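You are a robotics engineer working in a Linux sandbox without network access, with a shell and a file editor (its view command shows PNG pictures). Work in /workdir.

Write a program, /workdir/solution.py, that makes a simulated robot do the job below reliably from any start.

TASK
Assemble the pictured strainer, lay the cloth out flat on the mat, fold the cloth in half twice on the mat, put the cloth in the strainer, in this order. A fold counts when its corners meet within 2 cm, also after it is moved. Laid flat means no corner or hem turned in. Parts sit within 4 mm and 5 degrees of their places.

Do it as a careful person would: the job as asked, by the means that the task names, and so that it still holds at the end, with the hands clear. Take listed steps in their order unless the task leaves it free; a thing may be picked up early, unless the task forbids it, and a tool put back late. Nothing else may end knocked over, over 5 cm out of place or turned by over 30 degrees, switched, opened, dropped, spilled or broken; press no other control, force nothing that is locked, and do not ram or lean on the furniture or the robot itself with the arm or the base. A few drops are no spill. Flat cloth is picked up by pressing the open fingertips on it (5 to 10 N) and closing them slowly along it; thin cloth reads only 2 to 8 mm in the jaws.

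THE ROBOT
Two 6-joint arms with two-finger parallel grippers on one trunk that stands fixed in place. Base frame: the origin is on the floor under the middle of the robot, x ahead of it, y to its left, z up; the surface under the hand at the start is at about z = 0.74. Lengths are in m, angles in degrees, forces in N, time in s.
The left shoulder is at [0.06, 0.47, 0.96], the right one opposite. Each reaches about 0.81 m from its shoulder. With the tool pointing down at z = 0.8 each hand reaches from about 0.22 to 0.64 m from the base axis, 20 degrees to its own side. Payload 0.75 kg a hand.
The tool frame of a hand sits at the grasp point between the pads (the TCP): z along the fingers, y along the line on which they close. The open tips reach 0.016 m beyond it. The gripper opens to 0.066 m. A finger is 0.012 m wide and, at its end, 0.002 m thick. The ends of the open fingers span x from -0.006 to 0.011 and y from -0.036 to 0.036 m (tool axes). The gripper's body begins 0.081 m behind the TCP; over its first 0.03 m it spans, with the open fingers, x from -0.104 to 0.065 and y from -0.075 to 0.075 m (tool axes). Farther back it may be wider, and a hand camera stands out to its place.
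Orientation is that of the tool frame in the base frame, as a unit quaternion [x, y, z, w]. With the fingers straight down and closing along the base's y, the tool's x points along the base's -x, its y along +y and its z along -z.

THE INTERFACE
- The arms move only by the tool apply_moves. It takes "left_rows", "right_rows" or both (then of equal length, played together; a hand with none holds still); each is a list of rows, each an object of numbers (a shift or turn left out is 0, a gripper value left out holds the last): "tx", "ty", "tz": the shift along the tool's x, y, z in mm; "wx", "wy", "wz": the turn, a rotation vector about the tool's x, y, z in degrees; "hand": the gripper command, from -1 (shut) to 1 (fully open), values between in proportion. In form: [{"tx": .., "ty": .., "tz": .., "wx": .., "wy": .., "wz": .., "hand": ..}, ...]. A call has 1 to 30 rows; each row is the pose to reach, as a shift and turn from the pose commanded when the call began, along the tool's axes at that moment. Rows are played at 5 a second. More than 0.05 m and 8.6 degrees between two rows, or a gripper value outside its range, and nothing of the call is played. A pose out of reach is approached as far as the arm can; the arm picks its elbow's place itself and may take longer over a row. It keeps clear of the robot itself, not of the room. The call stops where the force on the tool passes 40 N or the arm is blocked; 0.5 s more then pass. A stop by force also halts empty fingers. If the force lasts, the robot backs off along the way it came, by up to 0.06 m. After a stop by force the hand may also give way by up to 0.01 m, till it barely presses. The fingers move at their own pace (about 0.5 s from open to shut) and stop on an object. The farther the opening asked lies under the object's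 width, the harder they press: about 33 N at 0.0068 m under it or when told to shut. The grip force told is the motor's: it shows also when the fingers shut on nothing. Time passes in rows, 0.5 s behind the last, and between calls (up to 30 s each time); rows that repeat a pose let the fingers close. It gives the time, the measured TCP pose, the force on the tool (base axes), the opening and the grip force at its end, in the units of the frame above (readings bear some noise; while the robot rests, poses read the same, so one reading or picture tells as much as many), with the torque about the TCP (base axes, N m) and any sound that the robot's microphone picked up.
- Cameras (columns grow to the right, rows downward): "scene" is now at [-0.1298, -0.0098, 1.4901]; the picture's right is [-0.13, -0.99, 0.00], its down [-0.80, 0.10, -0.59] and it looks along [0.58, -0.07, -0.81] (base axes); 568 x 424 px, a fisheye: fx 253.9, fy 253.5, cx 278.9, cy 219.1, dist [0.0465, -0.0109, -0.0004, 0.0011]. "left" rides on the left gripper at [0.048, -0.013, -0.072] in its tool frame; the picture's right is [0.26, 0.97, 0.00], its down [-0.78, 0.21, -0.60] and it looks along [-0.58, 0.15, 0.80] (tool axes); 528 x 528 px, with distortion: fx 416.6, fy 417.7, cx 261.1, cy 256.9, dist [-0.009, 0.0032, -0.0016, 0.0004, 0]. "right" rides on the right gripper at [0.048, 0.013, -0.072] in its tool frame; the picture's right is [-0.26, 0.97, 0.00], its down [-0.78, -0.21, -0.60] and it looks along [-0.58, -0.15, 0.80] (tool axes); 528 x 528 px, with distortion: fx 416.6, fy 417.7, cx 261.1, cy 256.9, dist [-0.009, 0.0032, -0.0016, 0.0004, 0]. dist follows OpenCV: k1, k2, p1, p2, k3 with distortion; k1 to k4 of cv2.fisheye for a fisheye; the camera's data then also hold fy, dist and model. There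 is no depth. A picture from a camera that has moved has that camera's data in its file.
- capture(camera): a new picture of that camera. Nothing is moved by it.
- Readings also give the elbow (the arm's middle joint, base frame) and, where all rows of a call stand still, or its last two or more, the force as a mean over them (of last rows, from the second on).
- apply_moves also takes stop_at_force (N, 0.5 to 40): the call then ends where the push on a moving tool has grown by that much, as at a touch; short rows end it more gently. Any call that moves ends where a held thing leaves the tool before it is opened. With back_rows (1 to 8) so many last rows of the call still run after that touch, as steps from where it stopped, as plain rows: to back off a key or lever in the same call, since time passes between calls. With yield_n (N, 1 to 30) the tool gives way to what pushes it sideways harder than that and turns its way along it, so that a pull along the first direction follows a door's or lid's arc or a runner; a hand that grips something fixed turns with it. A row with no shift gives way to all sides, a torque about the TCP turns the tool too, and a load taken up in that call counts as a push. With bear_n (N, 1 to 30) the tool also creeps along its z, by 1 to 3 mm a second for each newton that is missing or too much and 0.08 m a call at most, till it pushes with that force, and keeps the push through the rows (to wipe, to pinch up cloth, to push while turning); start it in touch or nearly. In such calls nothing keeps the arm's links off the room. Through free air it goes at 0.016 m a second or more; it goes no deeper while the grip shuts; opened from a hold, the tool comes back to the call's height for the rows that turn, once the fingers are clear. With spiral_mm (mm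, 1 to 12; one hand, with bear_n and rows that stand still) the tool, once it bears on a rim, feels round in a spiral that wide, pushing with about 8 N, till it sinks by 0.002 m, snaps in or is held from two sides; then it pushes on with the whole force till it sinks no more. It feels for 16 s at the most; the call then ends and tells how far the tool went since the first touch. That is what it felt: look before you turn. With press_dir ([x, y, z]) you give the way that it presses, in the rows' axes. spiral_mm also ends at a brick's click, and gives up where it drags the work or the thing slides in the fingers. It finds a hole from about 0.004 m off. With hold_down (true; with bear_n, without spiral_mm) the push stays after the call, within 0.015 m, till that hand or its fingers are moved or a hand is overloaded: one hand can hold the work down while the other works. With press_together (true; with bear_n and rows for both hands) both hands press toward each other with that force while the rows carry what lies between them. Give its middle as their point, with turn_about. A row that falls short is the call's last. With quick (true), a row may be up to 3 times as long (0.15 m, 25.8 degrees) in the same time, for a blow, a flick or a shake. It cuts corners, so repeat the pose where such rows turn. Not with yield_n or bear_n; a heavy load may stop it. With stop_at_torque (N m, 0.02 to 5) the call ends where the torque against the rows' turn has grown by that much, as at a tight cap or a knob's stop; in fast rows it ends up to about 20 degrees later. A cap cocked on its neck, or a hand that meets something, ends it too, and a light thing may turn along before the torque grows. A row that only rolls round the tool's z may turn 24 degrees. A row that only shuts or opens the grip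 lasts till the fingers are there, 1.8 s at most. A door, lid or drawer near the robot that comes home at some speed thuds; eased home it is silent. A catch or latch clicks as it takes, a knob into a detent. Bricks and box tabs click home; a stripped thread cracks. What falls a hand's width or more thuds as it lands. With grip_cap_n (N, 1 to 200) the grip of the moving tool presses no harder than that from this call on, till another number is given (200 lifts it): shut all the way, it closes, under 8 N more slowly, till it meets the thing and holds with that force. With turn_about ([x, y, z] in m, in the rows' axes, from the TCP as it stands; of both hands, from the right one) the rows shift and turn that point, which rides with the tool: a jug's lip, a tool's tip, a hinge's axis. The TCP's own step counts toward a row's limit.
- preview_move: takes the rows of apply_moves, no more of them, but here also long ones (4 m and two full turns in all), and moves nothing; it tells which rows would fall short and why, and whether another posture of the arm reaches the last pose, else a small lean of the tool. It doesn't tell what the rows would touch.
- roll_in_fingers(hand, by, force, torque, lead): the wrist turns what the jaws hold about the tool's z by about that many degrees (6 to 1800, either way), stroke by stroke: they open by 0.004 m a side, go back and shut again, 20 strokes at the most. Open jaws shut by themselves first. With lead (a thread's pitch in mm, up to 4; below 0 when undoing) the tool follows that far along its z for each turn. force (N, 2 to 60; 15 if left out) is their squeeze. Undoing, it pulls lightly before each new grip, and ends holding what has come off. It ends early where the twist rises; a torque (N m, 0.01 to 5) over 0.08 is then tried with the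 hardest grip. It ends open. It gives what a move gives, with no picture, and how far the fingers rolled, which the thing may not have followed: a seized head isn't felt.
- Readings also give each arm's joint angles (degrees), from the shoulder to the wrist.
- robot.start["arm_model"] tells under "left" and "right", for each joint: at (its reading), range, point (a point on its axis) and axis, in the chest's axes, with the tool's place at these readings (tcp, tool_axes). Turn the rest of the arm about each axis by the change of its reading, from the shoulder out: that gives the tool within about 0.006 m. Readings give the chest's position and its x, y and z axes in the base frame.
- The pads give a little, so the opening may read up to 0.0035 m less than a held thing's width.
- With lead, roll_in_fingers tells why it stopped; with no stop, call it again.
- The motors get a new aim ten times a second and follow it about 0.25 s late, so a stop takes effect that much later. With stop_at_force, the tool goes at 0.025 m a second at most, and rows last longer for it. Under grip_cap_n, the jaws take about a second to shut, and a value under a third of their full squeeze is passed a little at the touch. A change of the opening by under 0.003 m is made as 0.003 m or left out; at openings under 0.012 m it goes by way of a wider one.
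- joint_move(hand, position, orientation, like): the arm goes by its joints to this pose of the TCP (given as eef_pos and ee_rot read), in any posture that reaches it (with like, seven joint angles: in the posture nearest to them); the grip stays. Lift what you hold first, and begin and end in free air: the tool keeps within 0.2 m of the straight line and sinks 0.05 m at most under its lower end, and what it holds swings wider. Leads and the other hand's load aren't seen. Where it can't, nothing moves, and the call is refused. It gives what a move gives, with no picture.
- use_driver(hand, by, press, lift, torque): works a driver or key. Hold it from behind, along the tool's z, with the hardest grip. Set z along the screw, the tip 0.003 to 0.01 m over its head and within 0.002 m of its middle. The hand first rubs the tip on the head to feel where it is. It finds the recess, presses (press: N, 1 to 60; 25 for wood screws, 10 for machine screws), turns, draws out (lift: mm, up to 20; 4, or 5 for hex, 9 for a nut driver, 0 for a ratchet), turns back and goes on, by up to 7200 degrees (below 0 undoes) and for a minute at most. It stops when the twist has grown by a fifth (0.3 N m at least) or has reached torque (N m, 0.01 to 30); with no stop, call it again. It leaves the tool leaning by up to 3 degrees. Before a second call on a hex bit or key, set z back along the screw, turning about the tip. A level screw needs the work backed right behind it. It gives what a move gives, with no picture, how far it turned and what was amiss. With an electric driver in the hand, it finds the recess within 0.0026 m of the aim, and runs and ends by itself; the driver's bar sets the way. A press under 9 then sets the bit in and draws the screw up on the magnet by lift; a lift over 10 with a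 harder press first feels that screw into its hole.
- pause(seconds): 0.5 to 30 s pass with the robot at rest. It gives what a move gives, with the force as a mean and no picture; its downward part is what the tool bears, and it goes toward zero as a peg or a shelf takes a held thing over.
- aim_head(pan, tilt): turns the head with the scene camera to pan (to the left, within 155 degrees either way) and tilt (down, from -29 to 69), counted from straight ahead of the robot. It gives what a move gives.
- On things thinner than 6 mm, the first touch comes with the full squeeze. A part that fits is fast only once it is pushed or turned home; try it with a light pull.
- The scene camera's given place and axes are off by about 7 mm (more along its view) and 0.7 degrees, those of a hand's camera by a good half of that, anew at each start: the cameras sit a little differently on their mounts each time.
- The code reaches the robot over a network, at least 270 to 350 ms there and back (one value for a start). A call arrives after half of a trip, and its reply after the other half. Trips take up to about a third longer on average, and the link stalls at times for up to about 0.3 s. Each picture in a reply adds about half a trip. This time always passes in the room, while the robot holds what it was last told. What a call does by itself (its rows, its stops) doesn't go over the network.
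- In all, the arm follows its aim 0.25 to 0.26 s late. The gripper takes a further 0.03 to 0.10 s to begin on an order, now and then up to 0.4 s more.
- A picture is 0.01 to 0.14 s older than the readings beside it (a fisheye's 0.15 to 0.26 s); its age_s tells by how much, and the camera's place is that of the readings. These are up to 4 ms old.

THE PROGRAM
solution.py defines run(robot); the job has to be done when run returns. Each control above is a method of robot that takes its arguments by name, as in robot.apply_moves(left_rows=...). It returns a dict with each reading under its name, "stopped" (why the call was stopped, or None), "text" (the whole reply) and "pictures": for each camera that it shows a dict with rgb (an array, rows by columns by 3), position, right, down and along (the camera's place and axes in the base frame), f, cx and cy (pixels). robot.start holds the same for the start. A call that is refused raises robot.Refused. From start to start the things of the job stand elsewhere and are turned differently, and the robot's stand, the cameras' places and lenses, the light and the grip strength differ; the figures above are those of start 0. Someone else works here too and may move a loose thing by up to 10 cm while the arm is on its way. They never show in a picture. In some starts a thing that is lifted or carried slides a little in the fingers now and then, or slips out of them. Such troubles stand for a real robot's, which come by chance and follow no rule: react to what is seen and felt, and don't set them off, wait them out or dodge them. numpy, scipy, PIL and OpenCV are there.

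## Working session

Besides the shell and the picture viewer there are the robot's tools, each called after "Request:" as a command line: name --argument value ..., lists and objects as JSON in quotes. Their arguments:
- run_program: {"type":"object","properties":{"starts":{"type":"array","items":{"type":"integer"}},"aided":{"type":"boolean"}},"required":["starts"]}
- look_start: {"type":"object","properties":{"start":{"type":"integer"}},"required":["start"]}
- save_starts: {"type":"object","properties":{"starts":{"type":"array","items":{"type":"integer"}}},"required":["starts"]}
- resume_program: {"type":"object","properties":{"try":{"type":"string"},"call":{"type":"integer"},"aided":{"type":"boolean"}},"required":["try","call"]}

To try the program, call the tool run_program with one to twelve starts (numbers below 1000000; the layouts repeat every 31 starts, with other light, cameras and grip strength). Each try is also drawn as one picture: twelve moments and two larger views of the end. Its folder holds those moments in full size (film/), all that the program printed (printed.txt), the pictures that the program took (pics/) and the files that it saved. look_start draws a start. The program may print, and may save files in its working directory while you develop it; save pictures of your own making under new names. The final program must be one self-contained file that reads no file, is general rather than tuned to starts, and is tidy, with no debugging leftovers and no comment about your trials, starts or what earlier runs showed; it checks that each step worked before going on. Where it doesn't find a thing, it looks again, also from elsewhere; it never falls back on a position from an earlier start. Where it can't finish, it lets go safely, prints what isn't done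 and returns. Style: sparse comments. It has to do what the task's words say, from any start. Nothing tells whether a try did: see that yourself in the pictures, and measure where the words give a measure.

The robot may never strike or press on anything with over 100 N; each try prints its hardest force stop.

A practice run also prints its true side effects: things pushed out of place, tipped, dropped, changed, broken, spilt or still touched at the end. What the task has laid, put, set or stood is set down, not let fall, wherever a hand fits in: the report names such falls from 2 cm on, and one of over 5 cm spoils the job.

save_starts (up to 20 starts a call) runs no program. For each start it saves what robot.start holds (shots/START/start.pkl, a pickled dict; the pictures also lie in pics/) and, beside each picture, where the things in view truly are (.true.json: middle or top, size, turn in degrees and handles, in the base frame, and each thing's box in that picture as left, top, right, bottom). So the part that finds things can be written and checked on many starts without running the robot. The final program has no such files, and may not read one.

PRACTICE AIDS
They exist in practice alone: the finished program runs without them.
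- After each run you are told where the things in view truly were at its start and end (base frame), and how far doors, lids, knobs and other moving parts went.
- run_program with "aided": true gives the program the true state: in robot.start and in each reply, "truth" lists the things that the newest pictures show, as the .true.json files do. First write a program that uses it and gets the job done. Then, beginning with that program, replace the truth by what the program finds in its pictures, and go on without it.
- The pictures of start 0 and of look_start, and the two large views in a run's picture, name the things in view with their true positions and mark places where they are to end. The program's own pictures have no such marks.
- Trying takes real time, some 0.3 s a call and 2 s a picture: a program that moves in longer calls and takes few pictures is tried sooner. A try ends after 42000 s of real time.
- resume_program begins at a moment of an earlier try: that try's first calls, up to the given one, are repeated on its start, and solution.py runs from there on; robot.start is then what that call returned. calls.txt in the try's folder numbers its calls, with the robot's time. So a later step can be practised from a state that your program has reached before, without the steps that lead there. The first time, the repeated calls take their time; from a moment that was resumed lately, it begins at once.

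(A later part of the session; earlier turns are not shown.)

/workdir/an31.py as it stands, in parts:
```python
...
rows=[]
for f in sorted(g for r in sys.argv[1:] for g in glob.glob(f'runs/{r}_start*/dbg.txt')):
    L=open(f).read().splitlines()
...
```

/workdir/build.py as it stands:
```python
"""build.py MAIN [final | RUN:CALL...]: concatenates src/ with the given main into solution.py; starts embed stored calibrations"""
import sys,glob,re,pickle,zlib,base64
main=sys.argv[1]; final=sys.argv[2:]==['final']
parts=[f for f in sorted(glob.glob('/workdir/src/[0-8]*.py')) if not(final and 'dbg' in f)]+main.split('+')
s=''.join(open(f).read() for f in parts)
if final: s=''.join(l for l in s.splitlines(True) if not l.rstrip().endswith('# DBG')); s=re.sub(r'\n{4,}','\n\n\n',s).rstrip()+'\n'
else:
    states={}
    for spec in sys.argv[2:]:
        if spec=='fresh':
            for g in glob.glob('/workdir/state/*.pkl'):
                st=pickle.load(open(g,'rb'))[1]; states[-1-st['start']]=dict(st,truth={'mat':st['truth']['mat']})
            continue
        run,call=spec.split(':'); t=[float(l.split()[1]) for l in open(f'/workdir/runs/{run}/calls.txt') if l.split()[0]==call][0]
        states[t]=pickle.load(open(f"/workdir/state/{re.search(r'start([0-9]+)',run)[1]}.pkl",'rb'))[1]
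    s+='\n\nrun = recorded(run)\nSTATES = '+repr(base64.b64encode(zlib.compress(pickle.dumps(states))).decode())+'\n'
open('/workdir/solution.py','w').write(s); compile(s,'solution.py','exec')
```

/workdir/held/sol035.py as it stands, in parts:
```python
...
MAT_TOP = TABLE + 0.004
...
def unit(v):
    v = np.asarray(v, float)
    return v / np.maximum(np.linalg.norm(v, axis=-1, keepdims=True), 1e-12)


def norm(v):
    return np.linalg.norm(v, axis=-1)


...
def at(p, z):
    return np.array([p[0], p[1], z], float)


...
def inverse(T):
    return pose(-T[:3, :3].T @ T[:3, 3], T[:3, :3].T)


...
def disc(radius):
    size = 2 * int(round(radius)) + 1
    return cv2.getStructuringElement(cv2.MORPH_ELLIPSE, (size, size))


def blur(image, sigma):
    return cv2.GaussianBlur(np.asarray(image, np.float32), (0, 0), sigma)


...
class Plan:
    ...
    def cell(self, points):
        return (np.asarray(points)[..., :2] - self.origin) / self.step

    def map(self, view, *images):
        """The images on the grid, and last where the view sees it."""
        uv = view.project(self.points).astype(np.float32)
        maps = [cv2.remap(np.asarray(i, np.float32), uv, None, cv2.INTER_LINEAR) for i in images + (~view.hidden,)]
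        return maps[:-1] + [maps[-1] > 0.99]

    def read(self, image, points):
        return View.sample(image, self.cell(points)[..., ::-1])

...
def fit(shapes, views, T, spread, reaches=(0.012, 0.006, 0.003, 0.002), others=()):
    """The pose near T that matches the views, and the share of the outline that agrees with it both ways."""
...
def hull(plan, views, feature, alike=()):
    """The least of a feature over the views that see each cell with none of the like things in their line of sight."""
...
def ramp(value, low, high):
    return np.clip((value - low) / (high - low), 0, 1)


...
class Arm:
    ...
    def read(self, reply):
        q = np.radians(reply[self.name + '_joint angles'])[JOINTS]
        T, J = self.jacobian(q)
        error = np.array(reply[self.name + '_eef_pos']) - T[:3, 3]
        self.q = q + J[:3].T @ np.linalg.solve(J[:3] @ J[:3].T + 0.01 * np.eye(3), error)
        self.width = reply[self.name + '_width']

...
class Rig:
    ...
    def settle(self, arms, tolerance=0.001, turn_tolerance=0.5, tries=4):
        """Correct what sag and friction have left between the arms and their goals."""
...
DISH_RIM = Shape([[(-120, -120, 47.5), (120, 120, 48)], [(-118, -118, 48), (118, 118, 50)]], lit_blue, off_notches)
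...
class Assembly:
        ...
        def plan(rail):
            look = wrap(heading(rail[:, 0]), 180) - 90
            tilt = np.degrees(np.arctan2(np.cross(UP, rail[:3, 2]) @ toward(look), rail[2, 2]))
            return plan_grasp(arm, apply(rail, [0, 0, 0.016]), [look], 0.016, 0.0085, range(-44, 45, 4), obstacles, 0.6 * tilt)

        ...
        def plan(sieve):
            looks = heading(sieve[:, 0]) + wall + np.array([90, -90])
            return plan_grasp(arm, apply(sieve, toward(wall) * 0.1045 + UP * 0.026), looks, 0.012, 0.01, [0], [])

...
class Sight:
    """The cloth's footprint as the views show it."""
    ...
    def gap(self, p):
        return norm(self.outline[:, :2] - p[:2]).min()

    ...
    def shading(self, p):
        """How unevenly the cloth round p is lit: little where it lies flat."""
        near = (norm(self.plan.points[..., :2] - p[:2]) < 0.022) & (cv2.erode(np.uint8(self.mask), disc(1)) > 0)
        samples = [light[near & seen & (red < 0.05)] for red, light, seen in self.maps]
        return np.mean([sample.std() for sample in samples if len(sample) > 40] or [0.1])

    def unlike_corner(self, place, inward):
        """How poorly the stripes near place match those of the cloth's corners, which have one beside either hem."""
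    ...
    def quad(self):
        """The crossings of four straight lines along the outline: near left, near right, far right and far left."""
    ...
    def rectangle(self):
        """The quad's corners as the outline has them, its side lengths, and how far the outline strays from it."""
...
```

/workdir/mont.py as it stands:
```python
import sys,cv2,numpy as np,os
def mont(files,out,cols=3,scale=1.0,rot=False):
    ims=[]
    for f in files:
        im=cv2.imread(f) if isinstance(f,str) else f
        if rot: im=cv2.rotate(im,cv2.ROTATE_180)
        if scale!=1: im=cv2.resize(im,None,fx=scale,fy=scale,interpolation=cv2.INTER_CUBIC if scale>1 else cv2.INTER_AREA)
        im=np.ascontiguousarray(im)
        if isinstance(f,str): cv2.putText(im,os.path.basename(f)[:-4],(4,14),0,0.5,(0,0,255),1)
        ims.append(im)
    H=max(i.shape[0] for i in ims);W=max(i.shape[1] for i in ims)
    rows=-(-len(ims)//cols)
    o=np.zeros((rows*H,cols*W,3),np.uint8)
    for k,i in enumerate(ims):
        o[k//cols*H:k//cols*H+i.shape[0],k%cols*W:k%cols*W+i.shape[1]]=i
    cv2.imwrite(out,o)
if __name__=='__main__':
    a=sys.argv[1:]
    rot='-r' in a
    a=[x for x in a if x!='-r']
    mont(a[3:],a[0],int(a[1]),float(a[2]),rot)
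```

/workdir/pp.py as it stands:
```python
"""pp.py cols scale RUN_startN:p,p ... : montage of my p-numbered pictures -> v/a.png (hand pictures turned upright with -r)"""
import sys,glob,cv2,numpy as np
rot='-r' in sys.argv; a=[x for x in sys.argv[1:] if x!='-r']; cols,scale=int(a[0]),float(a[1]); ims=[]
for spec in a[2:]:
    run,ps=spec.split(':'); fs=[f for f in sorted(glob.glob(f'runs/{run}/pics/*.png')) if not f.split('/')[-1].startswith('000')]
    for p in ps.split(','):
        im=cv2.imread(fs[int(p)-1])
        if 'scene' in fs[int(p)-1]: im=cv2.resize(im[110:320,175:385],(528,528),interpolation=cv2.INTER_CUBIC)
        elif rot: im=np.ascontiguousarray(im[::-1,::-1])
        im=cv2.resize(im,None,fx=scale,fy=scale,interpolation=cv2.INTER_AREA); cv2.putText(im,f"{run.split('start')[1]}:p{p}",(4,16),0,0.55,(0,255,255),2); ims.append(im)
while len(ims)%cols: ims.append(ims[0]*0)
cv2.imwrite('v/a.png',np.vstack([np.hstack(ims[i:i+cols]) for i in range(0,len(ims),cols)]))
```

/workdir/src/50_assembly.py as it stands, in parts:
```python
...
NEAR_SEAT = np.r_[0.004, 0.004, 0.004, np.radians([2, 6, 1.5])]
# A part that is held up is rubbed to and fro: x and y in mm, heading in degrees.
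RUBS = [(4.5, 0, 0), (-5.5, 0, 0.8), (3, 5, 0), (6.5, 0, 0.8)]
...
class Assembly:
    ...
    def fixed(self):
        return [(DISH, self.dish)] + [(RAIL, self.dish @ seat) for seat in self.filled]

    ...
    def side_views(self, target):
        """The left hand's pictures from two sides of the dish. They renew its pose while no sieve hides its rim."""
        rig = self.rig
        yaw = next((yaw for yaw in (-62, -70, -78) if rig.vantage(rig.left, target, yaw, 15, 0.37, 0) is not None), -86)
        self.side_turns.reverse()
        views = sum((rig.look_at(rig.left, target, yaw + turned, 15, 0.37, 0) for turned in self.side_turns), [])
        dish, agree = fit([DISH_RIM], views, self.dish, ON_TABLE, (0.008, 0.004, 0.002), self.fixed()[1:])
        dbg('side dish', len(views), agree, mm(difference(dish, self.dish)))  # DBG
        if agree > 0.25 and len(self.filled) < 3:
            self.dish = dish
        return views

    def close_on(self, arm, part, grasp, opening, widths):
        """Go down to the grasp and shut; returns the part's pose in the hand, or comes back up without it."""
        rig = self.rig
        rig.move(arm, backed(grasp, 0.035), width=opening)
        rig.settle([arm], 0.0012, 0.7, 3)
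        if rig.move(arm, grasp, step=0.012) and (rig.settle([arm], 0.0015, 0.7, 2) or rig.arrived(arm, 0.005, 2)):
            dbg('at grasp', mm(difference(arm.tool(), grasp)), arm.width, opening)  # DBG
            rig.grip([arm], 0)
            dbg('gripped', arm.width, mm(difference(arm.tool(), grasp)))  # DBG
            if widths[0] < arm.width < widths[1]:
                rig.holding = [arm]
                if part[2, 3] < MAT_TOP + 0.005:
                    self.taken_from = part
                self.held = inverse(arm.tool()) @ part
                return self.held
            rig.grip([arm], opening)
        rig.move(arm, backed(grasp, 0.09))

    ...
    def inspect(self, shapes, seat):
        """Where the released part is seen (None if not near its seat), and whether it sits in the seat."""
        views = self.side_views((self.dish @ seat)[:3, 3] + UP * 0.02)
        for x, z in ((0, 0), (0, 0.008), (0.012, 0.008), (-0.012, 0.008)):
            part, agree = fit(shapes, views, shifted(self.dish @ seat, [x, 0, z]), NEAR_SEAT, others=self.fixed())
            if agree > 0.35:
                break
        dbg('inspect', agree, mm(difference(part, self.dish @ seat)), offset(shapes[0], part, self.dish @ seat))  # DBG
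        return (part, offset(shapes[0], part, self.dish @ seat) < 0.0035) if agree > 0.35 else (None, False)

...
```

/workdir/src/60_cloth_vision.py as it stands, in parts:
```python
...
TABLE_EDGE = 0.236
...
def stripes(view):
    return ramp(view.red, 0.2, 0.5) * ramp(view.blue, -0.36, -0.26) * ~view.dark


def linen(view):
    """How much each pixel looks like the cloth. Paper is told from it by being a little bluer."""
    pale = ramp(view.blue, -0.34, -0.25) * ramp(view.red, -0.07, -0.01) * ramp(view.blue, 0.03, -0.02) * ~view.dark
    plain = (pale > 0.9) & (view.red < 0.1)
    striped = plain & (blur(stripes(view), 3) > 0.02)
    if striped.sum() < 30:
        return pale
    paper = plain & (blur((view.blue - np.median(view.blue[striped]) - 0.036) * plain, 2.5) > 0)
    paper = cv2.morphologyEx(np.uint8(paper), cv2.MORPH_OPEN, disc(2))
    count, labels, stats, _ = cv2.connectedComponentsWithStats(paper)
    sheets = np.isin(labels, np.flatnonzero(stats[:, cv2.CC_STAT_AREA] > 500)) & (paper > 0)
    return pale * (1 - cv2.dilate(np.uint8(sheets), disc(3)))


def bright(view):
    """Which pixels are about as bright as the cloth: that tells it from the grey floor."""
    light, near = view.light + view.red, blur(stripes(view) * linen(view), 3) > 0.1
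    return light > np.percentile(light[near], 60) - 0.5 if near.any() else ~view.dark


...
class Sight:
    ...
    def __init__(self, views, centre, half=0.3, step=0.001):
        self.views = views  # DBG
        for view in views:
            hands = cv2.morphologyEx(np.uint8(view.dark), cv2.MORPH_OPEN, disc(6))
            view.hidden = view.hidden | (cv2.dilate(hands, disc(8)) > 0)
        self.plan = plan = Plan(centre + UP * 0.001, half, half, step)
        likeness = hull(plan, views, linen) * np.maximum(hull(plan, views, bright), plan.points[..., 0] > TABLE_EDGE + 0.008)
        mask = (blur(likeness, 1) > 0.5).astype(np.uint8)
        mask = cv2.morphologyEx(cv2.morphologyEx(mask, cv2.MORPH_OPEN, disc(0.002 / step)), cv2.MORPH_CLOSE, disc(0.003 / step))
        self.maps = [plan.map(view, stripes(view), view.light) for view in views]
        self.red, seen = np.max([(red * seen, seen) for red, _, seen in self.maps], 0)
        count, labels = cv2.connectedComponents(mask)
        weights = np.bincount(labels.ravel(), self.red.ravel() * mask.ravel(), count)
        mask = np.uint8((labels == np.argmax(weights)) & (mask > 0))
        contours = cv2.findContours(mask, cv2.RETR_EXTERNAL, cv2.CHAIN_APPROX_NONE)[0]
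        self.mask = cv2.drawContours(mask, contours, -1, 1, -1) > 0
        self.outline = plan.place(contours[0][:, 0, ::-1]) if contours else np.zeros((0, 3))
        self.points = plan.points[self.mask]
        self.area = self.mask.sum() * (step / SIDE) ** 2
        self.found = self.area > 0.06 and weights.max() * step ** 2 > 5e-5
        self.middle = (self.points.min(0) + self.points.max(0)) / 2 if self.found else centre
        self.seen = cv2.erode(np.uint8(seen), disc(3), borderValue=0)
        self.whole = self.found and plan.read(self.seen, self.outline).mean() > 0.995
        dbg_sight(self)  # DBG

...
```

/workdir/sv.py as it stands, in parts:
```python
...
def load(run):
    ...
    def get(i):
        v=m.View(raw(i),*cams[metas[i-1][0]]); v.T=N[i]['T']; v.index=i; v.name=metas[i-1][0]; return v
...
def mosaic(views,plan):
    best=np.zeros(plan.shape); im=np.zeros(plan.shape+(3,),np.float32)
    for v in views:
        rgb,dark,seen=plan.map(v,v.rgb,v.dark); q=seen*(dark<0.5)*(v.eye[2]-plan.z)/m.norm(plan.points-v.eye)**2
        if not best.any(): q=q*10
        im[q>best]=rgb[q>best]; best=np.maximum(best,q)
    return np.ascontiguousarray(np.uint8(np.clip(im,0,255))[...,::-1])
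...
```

```bash
cd /workdir && cat > ed.py <<'EOF'
def sub(path, old, new):
    path='/workdir/src/'+path if '/' not in path else path
    s=open(path).read(); assert s.count(old)==1,(path,old,s.count(old)); open(path,'w').write(s.replace(old,new))
EOF
python3 - <<'EOF'
from ed import sub
sub('50_assembly.py','''        """The left hand's pictures from two sides of the dish. They renew its pose while no sieve hides its rim."""''',
'''        """The left hand's pictures from two sides of the dish, each trued on its rim. They renew its pose while no sieve hides it."""''')
sub('50_assembly.py','''            self.dish = dish
        return views
''','''            self.dish = dish
        for view in views:
            dish, agree = fit([DISH_RIM], [view], self.dish, VIEW_ERROR, (0.006, 0.003, 0.002), self.fixed()[1:])
            if agree > 0.25:
                view.T = self.dish @ inverse(dish) @ view.T
        return views
''')
sub('50_assembly.py','''# A part that is held up''','''VIEW_ERROR = np.r_[0.002, 0.002, 0.0005, np.radians([0.05, 0.05, 0.3])]
# A part that is held up''')
sub('50_assembly.py','''self.dish @ seat) < 0.0035)''','''self.dish @ seat) < 0.0042)''')
sub('50_assembly.py','''(rig.settle([arm], 0.0015, 0.7, 2) or''','''(rig.settle([arm], 0.0022, 0.7, 2) or''')
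EOF
python3 pp.py 3 0.9 -r 034_start15:84,85,86; grep -n "in sieve" -B8 runs/034_start15/dbg.txt | cut -c1-200
```

```text
280-[443 854s p78] Z hung held [5, -3, 2] free [-8, 2, 0] h-f [-5, 6, -3] h [172, -251] z [294, 294, 292, 290] most 14 [65.7, 4.2]
281-[445 860s p79] Z laid held [5, -2, 2] free [-8, 2, 0] h-f [-5, 6, -3] h [43, -376] z [81, 81, 79, 77] most 14 [65.7, 4.2]
282-[447 862s p80] Z opened held [5, -3, 6] free [-9, 6, 1] h-f [-7, 7, -3] h [40, -375] z [79, 80, 79, 73] most 18 [65.7, 15.6]
283-[448 864s p80] Z left held [6, -7, 0] free [-7, 2, 5] h-f [-5, 9, 3] h [41, -381] z [59, 64, 65, 65] most 18 [65.7, 15.6]
284-[449 866s p80] Z released held [6, -7, 0] free [-7, 2, 5] h-f [-5, 9, 3] h [41, -381] z [59, 64, 65, 65] most 18 [65.7, 15.6]
285-[449 866s p80] DONE run True [65.7, 15.6]
286-[458 877s p84] Z seen held [6, -7, 0] free [-7, 2, 5] h-f [-5, 9, 3] h [41, -381] z [59, 64, 65, 65] most 18 [65.7, 66.1]
287-[458 877s p84] folded? 2 0.4368 [198. 144. 200. 190.] 0.0364
288:[458 877s p84] in sieve 0.1007 FalseTraceback (most recent call last):
  File "/workdir/pp.py", line 7, in <module>
    im=cv2.imread(fs[int(p)-1])
                  ~~^^^^^^^^^^
IndexError: list index out of range
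```

```bash
cd /workdir && python3 pp.py 2 0.8 -r 034_start15:81,82,83,84
```

```text
(no output)
```

View /workdir/v/a.png

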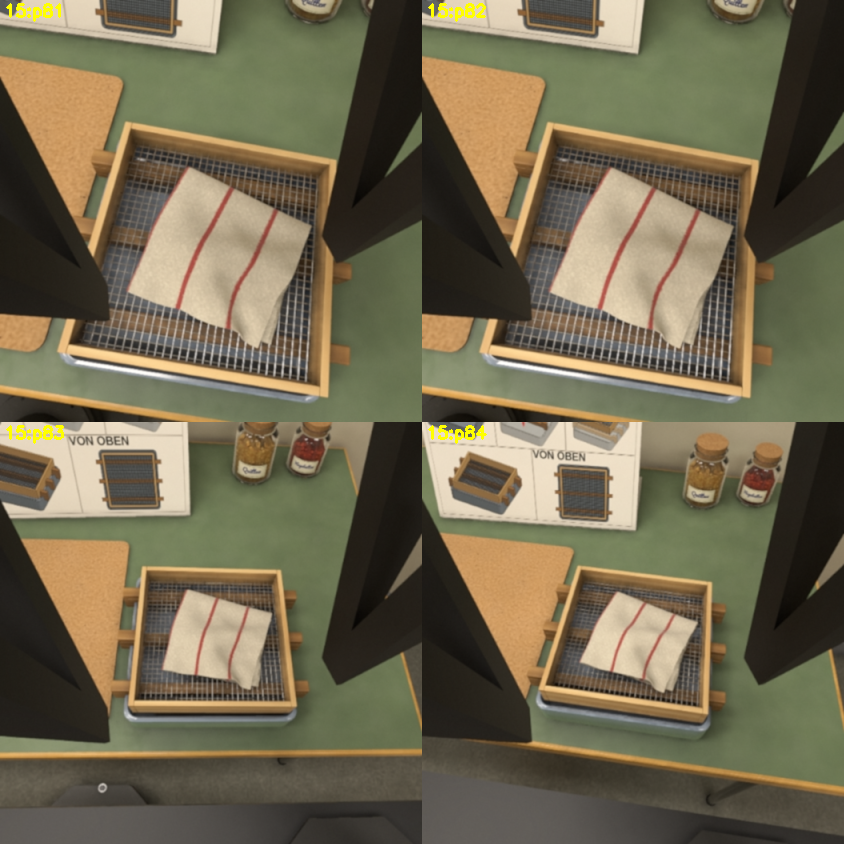

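```bash
cd /workdir && python3 build.py src/90_main.py && cat > an54.py <<'EOF'
import sv,sys,cv2,numpy as np
from mont import mont
m=sv.m; ims=[]
for spec in sys.argv[1:]:
    run,idx=spec.split(':'); mat,get,S=sv.load(run)
    for p in map(int,idx.split(',')):
        i,vs,centre,c=[s for s in S if s[0]<=p][-1]
        views=[get(j) for j in vs]; s=m.Sight(views,centre); plan=s.plan
        im=sv.mosaic(views,plan); cc=np.round(plan.cell(s.outline)).astype(int); im[cc[:,0],cc[:,1]]=(255,0,0)
        g=lambda a:cv2.cvtColor(np.uint8(np.clip(a,0,1)*255),cv2.COLOR_GRAY2BGR)
        for x in (im,g(m.hull(plan,views,m.linen)),g(m.hull(plan,views,m.bright))): ims.append(np.ascontiguousarray(x[150:450,150:450][::-1,::-1]))
        print(p,s.area,s.whole,(s.rectangle()[1]*1000).round(),s.rectangle()[2])
mont(ims,'/workdir/v/a.png',3,1.0)
EOF
python3 an54.py 034_start15:82,84
```

```text
82 0.466076817558299 False [171. 198. 194. 202.] 0.031765388457704574
84 0.4346913580246913 True [198. 142. 200. 190.] 0.037883784322709356
```

View /workdir/v/a.png

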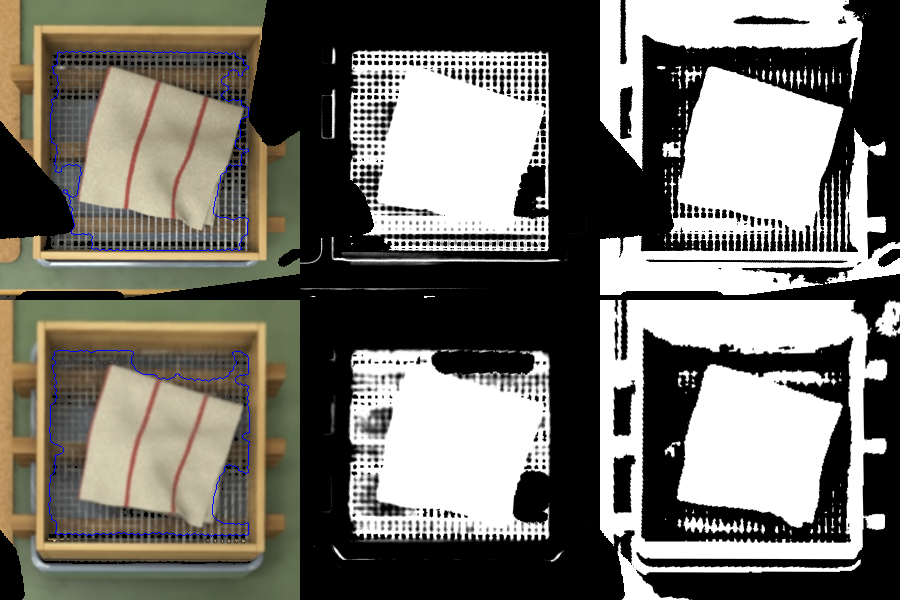

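```bash
cd /workdir && python3 - <<'EOF'
from ed import sub
sub('60_cloth_vision.py','''def linen(view):
    """How much each pixel looks like the cloth. Paper is told from it by being a little bluer."""
    pale = ramp(view.blue, -0.34, -0.25) * ramp(view.red, -0.07, -0.01) * ramp(view.blue, 0.03, -0.02) * ~view.dark
    plain''','''def paleness(view):
    return ramp(view.blue, -0.34, -0.25) * ramp(view.red, -0.07, -0.01) * ramp(view.blue, 0.03, -0.02) * ~view.dark


def linen(view):
    """How much each pixel looks like the cloth. Paper is told from it by being a little bluer."""
    pale = paleness(view)
    plain''')
sub('60_cloth_vision.py','''that tells it from the grey floor."""
    light, near = view.light + view.red, blur(stripes(view) * linen(view), 3) > 0.1''','''that tells it from the grey floor and the sieve's mesh."""
    light, near = view.light + view.red, blur(stripes(view) * linen(view), 3) > 0.1''')
sub('60_cloth_vision.py','''        likeness = hull(plan, views, linen) * np.maximum(hull(plan, views, bright), plan.points[..., 0] > TABLE_EDGE + 0.008)
        mask = (blur(likeness, 1) > 0.5).astype(np.uint8)
        mask = cv2.morphologyEx(cv2.morphologyEx(mask, cv2.MORPH_OPEN, disc(0.002 / step)), cv2.MORPH_CLOSE, disc(0.003 / step))
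''','''        in_sieve = centre[2] > MAT_TOP + 0.01
        on_table = (plan.points[..., 0] > TABLE_EDGE + 0.008) & ~in_sieve
        likeness = hull(plan, views, paleness if in_sieve else linen) * np.maximum(hull(plan, views, bright), on_table)
        mask = cv2.morphologyEx(np.uint8(blur(likeness, 1) > 0.5), cv2.MORPH_OPEN, disc((0.004 if in_sieve else 0.002) / step))
        mask = cv2.morphologyEx(mask, cv2.MORPH_CLOSE, disc(0.003 / step))
''')
EOF
python3 build.py src/90_main.py && python3 an54.py 034_start15:82,84
```

```text
82 0.2764197530864197 False [138. 120. 145. 155.] 0.017944402018124566
84 0.2526474622770919 True [137. 118. 140. 143.] 0.010811491766171232
```

View /workdir/v/a.png

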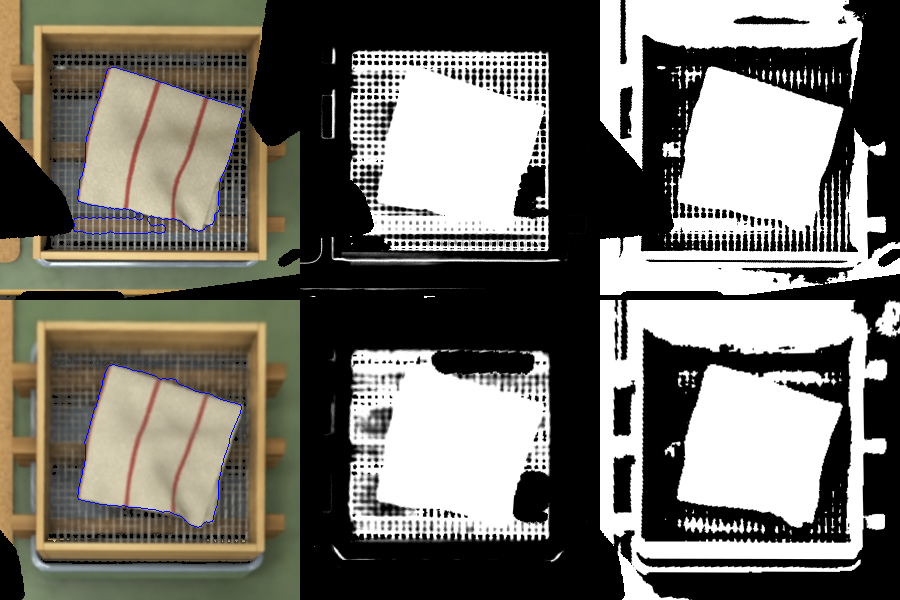

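```bash
cd /workdir && cat > an55.py <<'EOF'
"""near-flat sights: features of the quad's corners against the true corners"""
import sv,sys,glob,pickle,numpy as np,os
m=sv.m; out=[]
for d in sorted(sum((glob.glob(f'runs/{r}_start*') for r in sys.argv[2:]),[])):
    run=os.path.basename(d)
    try: mat,get,S=sv.load(run)
    except Exception as e: print(run,repr(e)[:60]); continue
    for i,vs,centre,c in S:
        if c is None or len(vs)<2: continue
        sides=m.norm(c-np.roll(c,-1,0))
        if sides.min()<0.17 or min(m.norm(c[0]-c[2]),m.norm(c[1]-c[3]))<0.25: continue
        s=m.Sight([get(j) for j in vs],m.at(centre,m.MAT_TOP))
        if s.area<0.8 or not s.whole: continue
        q=s.quad(); cs=s.corners
        true=np.array([c[np.argmin(m.norm(c[:,:2]-p[:2]))] for p in q])
        ins=[m.unit(m.unit(q[k-1]-q[k])+m.unit(q[(k+1)%4]-q[k])) for k in range(4)]
        near=[min(cs,key=lambda x:m.norm(x.place-p)) for p in q]
        out.append(dict(run=run,p=i,area=s.area,quad=q,true=true,gap=[s.gap(p) for p in q],unlike=[s.unlike_corner(p,v) for p,v in zip(q,ins)],shade=[s.shading(p+v*0.01) for p,v in zip(q,ins)],
            doubt=[x.doubt for x in near],place=[x.place for x in near],rect=s.rectangle(),my=mat[1,3]))
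    print(run,len(out),flush=True)
pickle.dump(out,open(f'set/flat_{sys.argv[1]}.pkl','wb'))
EOF
(timeout 560 python3 an55.py a 026 027 034 > /tmp/o1.txt 2>&1 & timeout 560 python3 an55.py b 031 032 033 > /tmp/o2.txt 2>&1; wait); tail -n2 /tmp/o1.txt /tmp/o2.txt
```

```text
==> /tmp/o1.txt <==
034_start5 82
034_start9 82

==> /tmp/o2.txt <==
033_start8 78
033_start9 81
```

```bash
cd /workdir && cat > an56.py <<'EOF'
import pickle,numpy as np
D=sum((pickle.load(open(f'set/flat_{k}.pkl','rb')) for k in 'ab'),[])
n=lambda v:np.linalg.norm(v,axis=-1)
X=[];Y=[];G=[]
for g,e in enumerate(D):
    q=e['quad']; sides=n(q-np.roll(q,-1,0)); short=np.maximum(0.272-sides,0)
    y=n((e['true']-q)[:,:2])
    for k in range(4):
        X.append([e['gap'][k]*1000,max(short[k],short[k-1])*1000,(short[k]+short[k-1])*1000,e['unlike'][k],min(e['shade'][k],.1)*100,min(e['doubt'][k],8),k>=2]); Y.append(y[k]*1000); G.append(g)
X,Y,G=np.array(X,float),np.array(Y),np.array(G)
print(len(D),'bad corners',(Y>15).sum())
for name,f in dict(gap=X[:,0],short=X[:,1],unlike=X[:,3],shade=X[:,4],doubt=X[:,5],a=X[:,0]+X[:,1]*.5,b=X[:,0]+X[:,1]*.5+3*X[:,3],c=X[:,0]+X[:,1]*.5+3*X[:,5],d=X[:,0]+X[:,1]*X[:,3]/2.5,e=X[:,0]+X[:,1]*X[:,5]/4).items():
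    hit=[Y[G==g][np.argmax(f[G==g])]>15 for g in range(len(D)) if Y[G==g].max()>15]
    bad,good=f[Y>15],f[Y<9]
    print(name,'pick',np.mean(hit).round(2),len(hit),'auc',(bad[:,None]>good[None]).mean().round(3),'bad pct',np.percentile(bad,[5,15,50]).round(1),'good pct',np.percentile(good,[50,85,95]).round(1))
A=np.c_[X,np.ones(len(X))]; w=np.linalg.lstsq(A,np.minimum(Y,40),rcond=None)[0]; print(w.round(2))
for g,e in enumerate(D):
    if e['run'][:3] in('034','033') and Y[G==g].max()>13: print(e['run'],e['p'],round(e['area'],2),'true',Y[G==g].round().astype(int),'z',((e['true'][:,2]-.744)*1000).round().astype(int),'gap',X[G==g,0].round().astype(int),'short',X[G==g,1].round().astype(int),'unlike',X[G==g,3].round(1))
EOF
python3 an56.py
```

```text
163 bad corners 117
gap pick 0.65 75 auc 0.69 bad pct [0.5 1.1 5.2] good pct [2.5 5.2 7. ]
short pick 0.28 75 auc 0.618 bad pct [0.  0.  7.8] good pct [ 0.   5.9 30.2]
unlike pick 0.72 75 auc 0.759 bad pct [0.2 0.4 0.9] good pct [0.4 1.  1.4]
shade pick 0.73 75 auc 0.865 bad pct [3.2 4.4 8.4] good pct [3.4 5.6 7.5]
doubt pick 0.79 75 auc 0.875 bad pct [1.7 2.1 3.1] good pct [1.6 2.5 3. ]
a pick 0.64 75 auc 0.828 bad pct [ 1.2  3.8 16.2] good pct [ 3.3  7.6 17.3]
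b pick 0.8 75 auc 0.862 bad pct [ 3.7  7.5 19. ] good pct [ 5.3  8.9 20.2]
c pick 0.84 75 auc 0.906 bad pct [10.  13.8 25.3] good pct [ 8.5 14.2 24. ]
d pick 0.75 75 auc 0.849 bad pct [ 1.2  3.4 13.9] good pct [2.9 5.9 9.7]
e pick 0.69 75 auc 0.844 bad pct [ 1.2  4.1 18.7] good pct [ 3.2  7.2 15.4]
[ 0.83 -0.15  0.28  1.77  1.03  0.17  3.07 -3.76]
034_start1 69 1.01 true [34  4  5  1] z [23  1  1 15] gap [23  3  5  3] short [0 0 3 3] unlike [0.5 0.  0.3 1.1]
034_start1 71 0.91 true [ 2  4 23 32] z [ 1 11  3 22] gap [2 8 0 2] short [33 30 30 33] unlike [0.3 0.3 1.3 1.8]
034_start1 73 0.94 true [35  3 37 21] z [16  1  9 24] gap [19  5  2  0] short [18 30 30 18] unlike [0.3 0.2 0.8 1.3]
034_start1 75 0.93 true [33  4 26 23] z [17  1 12 20] gap [19  4  2  0] short [29 22 22 29] unlike [0.3 0.1 0.2 1.2]
034_start1 77 0.93 true [35  3 38 19] z [17  1 13 19] gap [20  4  3  3] short [28 21 21 28] unlike [0.3 0.1 0.7 1.4]
034_start1 79 1.01 true [ 5 30  9  2] z [19 17  2  1] gap [ 5 20  7  1] short [4 4 2 0] unlike [0.5 0.4 1.4 1. ]
034_start12 79 0.92 true [11 32 28 17] z [ 1 12 16 22] gap [10 18  2  1] short [ 5 30 30 21] unlike [1.2 0.4 1.8 1.1]
034_start12 85 0.98 true [12 29  2 19] z [ 1 17  8  1] gap [13 20  2  3] short [ 0  0 28 28] unlike [1.3 0.4 1.1 1.4]
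034_start12 87 0.97 true [11 27  2 19] z [ 1 17  8  1] gap [12 20  2  3] short [ 0  0 31 31] unlike [1.1 0.2 1.  1.4]
034_start12 89 0.98 true [11 27  2 21] z [ 1 17  8  1] gap [12 20  2  1] short [ 0  0 31 31] unlike [0.9 0.3 1.2 1.5]
034_start12 105 1.02 true [21  3 16  3] z [18 10 12  1] gap [16  2  4  3] short [2 8 8 0] unlike [0.5 0.4 1.3 1.1]
034_start2 67 1.02 true [46  2 33  9] z [ 1  4 18 11] gap [26  3 12  4] short [0 1 1 0] unlike [0.8 0.6 0.7 1. ]
034_start2 69 1.04 true [ 2  7  0 59] z [3 1 4 9] gap [ 1  7  2 24] short [0 0 0 0] unlike [0.  0.  0.6 0.8]
034_start2 71 1.03 true [ 3  4 29 12] z [ 1  1 15 14] gap [ 4  2 11  1] short [0 0 0 0] unlike [0.4 0.5 0.7 1. ]
034_start2 73 1.05 true [ 3  4 17  8] z [ 1  1 20 14] gap [3 2 2 4] short [0 0 0 0] unlike [0.4 0.6 0.7 1.1]
034_start2 105 0.97 true [ 7 24 23 14] z [15  6 18  3] gap [ 6 16  5  4] short [6 7 7 6] unlike [0.3 0.1 1.5 0.8]
034_start2 107 0.99 true [ 5 25 19 11] z [10  6 24  2] gap [ 5 17  1  4] short [ 4  0 13 13] unlike [0.3 0.2 1.8 0.4]
034_start4 63 1.03 true [ 2  3 18  5] z [ 4  1 15 10] gap [3 1 2 1] short [4 6 6 0] unlike [0.1 0.2 1.2 0.3]
034_start4 90 0.82 true [23  6  8 59] z [ 5  1  1 16] gap [0 3 4 8] short [34 34 65 65] unlike [1.8 0.2 0.6 2.9]
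034_start4 92 1.03 true [ 4  4 18 16] z [ 1  1 19 14] gap [1 1 3 4] short [8 8 0 0] unlike [0.1 0.3 1.6 0.3]
034_start4 94 1.05 true [ 5  2 15 12] z [ 1  1 16 15] gap [1 1 4 1] short [4 4 0 3] unlike [0.3 0.2 1.5 0.6]
033_start0 13 1.02 true [ 3  4  9 15] z [1 1 1 9] gap [0 4 8 9] short [6 1 0 6] unlike [0.2 0.3 0.8 0.7]
033_start3 12 0.88 true [72  9  7 14] z [ 1  1 10  1] gap [24  7  1 13] short [42 42  0 29] unlike [0.7 0.7 1.7 0.5]
033_start4 9 1.02 true [ 3 13 11  6] z [10 19  1  3] gap [ 4 13  2  2] short [0 3 3 0] unlike [0.3 0.1 0.7 0.4]
033_start4 11 1.05 true [ 2  7 20  3] z [ 6 15  1  1] gap [1 6 1 2] short [0 0 0 0] unlike [0.2 0.  0.4 0.4]
033_start4 13 1.06 true [ 1  8 18  4] z [ 7 14  1  1] gap [1 7 1 3] short [0 0 0 0] unlike [0.4 0.  0.4 0.6]
033_start6 18 1.02 true [ 2  6 17 15] z [ 1  1 18 18] gap [3 7 0 5] short [5 4 0 5] unlike [0.3 0.8 0.9 0.8]
033_start6 20 1.06 true [ 3  5 15 30] z [ 1  1 12 16] gap [3 4 3 6] short [0 0 0 0] unlike [0.3 0.3 1.6 1.5]
033_start6 22 1.06 true [ 2  5 19 19] z [ 1  1 18 15] gap [3 4 2 1] short [0 0 0 0] unlike [0.2 0.6 1.  0.9]
033_start7 21 1.03 true [ 6  4 16  3] z [7 2 1 2] gap [6 2 1 0] short [0 5 5 0] unlike [0.5 0.4 1.  0.5]
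033_start8 17 0.99 true [ 3  5  2 18] z [ 1  5 12  1] gap [5 5 1 6] short [ 0  1 21 21] unlike [0.3 0.3 0.9 1.5]
033_start8 19 1.03 true [ 3  2  1 14] z [1 5 8 2] gap [3 3 2 4] short [0 0 6 6] unlike [0.1 0.3 0.5 1.6]
033_start9 21 1.03 true [ 4  3 10 23] z [ 1  1  3 25] gap [4 4 1 2] short [0 1 1 0] unlike [0.3 0.4 1.3 1.4]
033_start9 25 1.05 true [ 2  4 18 20] z [ 1 11 16 16] gap [3 5 2 4] short [0 0 0 0] unlike [0.7 0.  1.7 1.2]
```

```bash
cd /workdir && grep -n "p7[1-7]\]" runs/034_start1/dbg.txt | cut -c1-210 | head -40; echo; grep -n "p8[5-9]\]" runs/034_start12/dbg.txt | cut -c1-210 | head -30
```

```text
169:[355 675s p71] STATE open 0.84 top 0.766 [[326, 129, 1], [329, -144, 11], [543, -152, 3], [546, 97, 22]] sides [273 214 250 223]
170:[355 675s p71] area 0.9102
171:[355 675s p71] STEP lay_by_corners
172:[355 675s p71] hem 1.9313 [0, 3] [0, 1] True near
173:[361 692s p71] pressed [('left', array([ 2.8, -1.4,  1.4, -0.3, -0.5,  0.1]), [-0.3, 0.7, 14.9], array([ 0., -1.,  0.]), 0), ('right', array([ 0.2,  0.2,  1.1,  0.1, -0.1,  0. ]), [-0.3, -2.8, 12.3], array(
174:[362 695s p71] pinched [('left', 0.0026, array([ 0.6, -1.9,  1.8])), ('right', 0.0022, array([-1.2, -1.3,  1.5]))] [40, 40]
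175:[366 702s p71] curtain open 0.1 top 1.031 [[300, 114, 269], [289, -157, 261], [317, -166, 43], [303, 93, 53]] sides [271 220 260 217]
176:[366 702s p71] [2.6, 2.2]
177:[370 716s p71] DONE run True [30.0, 30.0]
178:[374 722s p73] STATE open 0.88 top 0.769 [[540, 112, 24], [532, -155, 9], [332, -184, 1], [336, 73, 16]] sides [268 202 257 208]
179:[374 722s p73] area 0.943
180:[374 722s p73] STEP lay_by_corners
181:[374 722s p73] hem 13.4881 [36, 5] [1, 2] True far
182:[374 722s p73] hem 11.8661 [5, 36] [2, 1] True near
183:[374 722s p73] hem 5.5496 [29, 36] [0, 1] True far
184:[380 752s p73] pressed [('left', array([ 1.9,  0.6,  1.9,  0. , -0.3, -0. ]), [-1.6, 1.1, 9.7], array([0., 1., 0.]), 0), ('right', array([ 6.7, -0.8,  7.9, -0.5, -1.8,  0.8]), [0.7, 0.6, 10.2], array([0.2, 
185:[381 759s p73] pinched [('left', 0.0074, array([0.8, 2. , 1.9])), ('right', 0.0022, array([ 4.9, -0.9,  8.9]))] [40, 40]
186:[385 768s p73] curtain open 0.16 top 1.043 [[299, 102, 299], [287, -149, 263], [312, -165, 36], [289, 90, 56]] sides [254 229 257 244]
187:[385 768s p73] [1.9, 2.2]
188:[389 781s p73] DONE run True [40.3, 40.0]
189:[392 786s p75] STATE open 0.88 top 0.764 [[526, 116, 20], [533, -153, 12], [314, -170, 1], [333, 85, 17]] sides [269 220 257 195]
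190:[392 786s p75] area 0.9283
191:[392 786s p75] STEP lay_by_corners
192:[392 786s p75] hem 9.9661 [0, 30] [2, 1] True near
193:[392 786s p75] hem 10.747 [30, 0] [1, 2] True far
194:[392 786s p75] hem 5.155 [24, 30] [0, 1] True far
195:[398 810s p75] pressed [('left', array([ 0.2, -0.5,  1.8, -0. , -0.2, -0.1]), [-2.8, 1.3, 12.7], array([-0.,  1.,  0.]), 0), ('right', array([ 1.2,  2.7,  5.1,  0.1, -0.6,  0.5]), [-1.0, -0.7, 10.0], array(
196:[399 813s p75] pinched [('left', 0.0022, array([-0.2, -0.7,  1.8])), ('right', 0.0022, array([-0.2,  3.8,  3.5]))] [32, 32]
197:[403 821s p75] curtain open 0.12 top 1.05 [[301, 115, 306], [281, -152, 278], [303, -154, 48], [274, 95, 81]] sides [269 231 253 227]
198:[403 821s p75] [2.2, 2.2]
199:[407 836s p75] DONE run True [40.3, 40.0]
200:[411 840s p77] STATE open 0.88 top 0.763 [[542, 112, 19], [536, -150, 13], [326, -171, 1], [345, 85, 17]] sides [262 211 258 199]
201:[411 840s p77] area 0.9348
202:[411 840s p77] STEP lay_by_corners
203:[411 840s p77] hem 11.6361 [1, 35] [2, 1] True near
204:[411 840s p77] hem 13.2391 [35, 1] [1, 2] True far
205:[411 840s p77] hem inf [23, 35] [0, 1] True far
206:[417 874s p77] pressed [('left', array([-1.2, -0.6,  4.5, -0. , -0.4, -0.2]), [-2.0, 0.2, 7.6], array([-0.5,  0.5, -0.7]), 44), ('right', array([ 0.7,  0.3,  2.1,  1.1,  0.4, -1.1]), [-0.4, -2.0, 16.4], arr
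207:[418 877s p77] pinched [('left', 0.0019, array([-0.2,  1.9,  4.5])), ('right', 0.0, array([-1.1,  0.6,  3.1]))] [32, 32]
208:[423 884s p77] pressed [('right', array([-2. ,  1.2,  2.4,  1. ,  0.4, -0.9]), [0.1, -1.6, 15.9], array([-0.8,  0.4, -0.5]), 32)]

211:[488 1020s p85] STATE open 0.91 top 0.768 [[559, -141, 8], [306, -120, 17], [293, 134, 1], [544, 91, 1]] sides [254 255 255 232]
212:[488 1020s p85] area 0.9822
213:[488 1020s p85] STEP lay_by_corners
214:[488 1020s p85] hem inf [0, 25] [2, 3] True far
215:[488 1020s p85] hem inf [25, 0] [3, 2] True near
216:[488 1020s p85] hem 2.9812 [25, 3] [3, 0] True far
217:[494 1037s p85] pressed [('left', array([ 1.5,  0. ,  2. , -0.6, -0.5,  0.4]), [3.8, -2.8, 12.9], array([-0., -1.,  0.]), 0), ('right', array([-0.9, -0.5, -0.2, -1.1, -0.8,  0.6]), [-7.0, -3.3, 7.3], array(
218:[495 1041s p85] pinched [('left', 0.0024, array([-0.6,  0.7,  1.9])), ('right', 0.0014, array([-1. , -1.6,  0.2]))] [32, 32]
219:[499 1049s p85] curtain open 0.08 top 1.034 [[300, -144, 284], [292, -124, 35], [329, 106, 22], [301, 92, 276]] sides [250 234 256 236]
220:[499 1049s p85] [2.4, 1.4]
221:[503 1062s p85] DONE run True [40.5, 40.0]
222:[507 1068s p87] STATE open 0.9 top 0.769 [[561, -143, 8], [312, -121, 17], [299, 134, 1], [550, 89, 1]] sides [250 256 255 232]
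223:[507 1068s p87] area 0.9704
224:[507 1068s p87] STEP lay_by_corners
225:[507 1068s p87] hem inf [0, 26] [2, 3] True far
226:[507 1068s p87] hem 7.5609 [26, 0] [3, 2] True near
227:[507 1068s p87] hem 2.994 [26, 3] [3, 0] True far
228:[514 1085s p87] pressed [('left', array([ 0.3, -1.1,  1.9, -0.2, -0.1,  0.2]), [-2.7, 1.8, 11.2], array([-0., -1.,  0.]), 0), ('right', array([ 0.5, -0.2, -0. , -0.8, -1. ,  0.7]), [0.0, 0.6, 9.6], array([-
229:[515 1089s p87] pinched [('left', 0.0024, array([-3.2, -2.5,  2.1])), ('right', 0.0016, array([ 1.8, -2.2, -0.3]))] [32, 32]
230:[519 1096s p87] curtain open 0.09 top 1.036 [[300, -146, 280], [292, -122, 36], [329, 108, 24], [302, 96, 278]] sides [245 234 256 242]
231:[519 1096s p87] [2.4, 1.6]
232:[523 1109s p87] DONE run True [40.0, 40.2]
233:[527 1115s p89] STATE open 0.91 top 0.769 [[563, -140, 8], [311, -117, 17], [303, 139, 1], [551, 93, 1]] sides [253 257 253 233]
234:[527 1115s p89] area 0.9788
235:[527 1115s p89] STEP open_out
236:[527 1115s p89] CORNER left [0.3028 0.1913 0.745 ] 1.2786 off 1 0.029 False
237:[532 1128s p89] pressed [('left', array([-0.1,  0.2, -0. , -0.1, -0. , -0.3]), [-1.0, 0.1, 17.2], array([-0.6,  0.8,  0. ]), 0)]
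238:[533 1130s p89] pinched [('left', 0.0014, array([0.2, 1.1, 0.2]))] [42]
```

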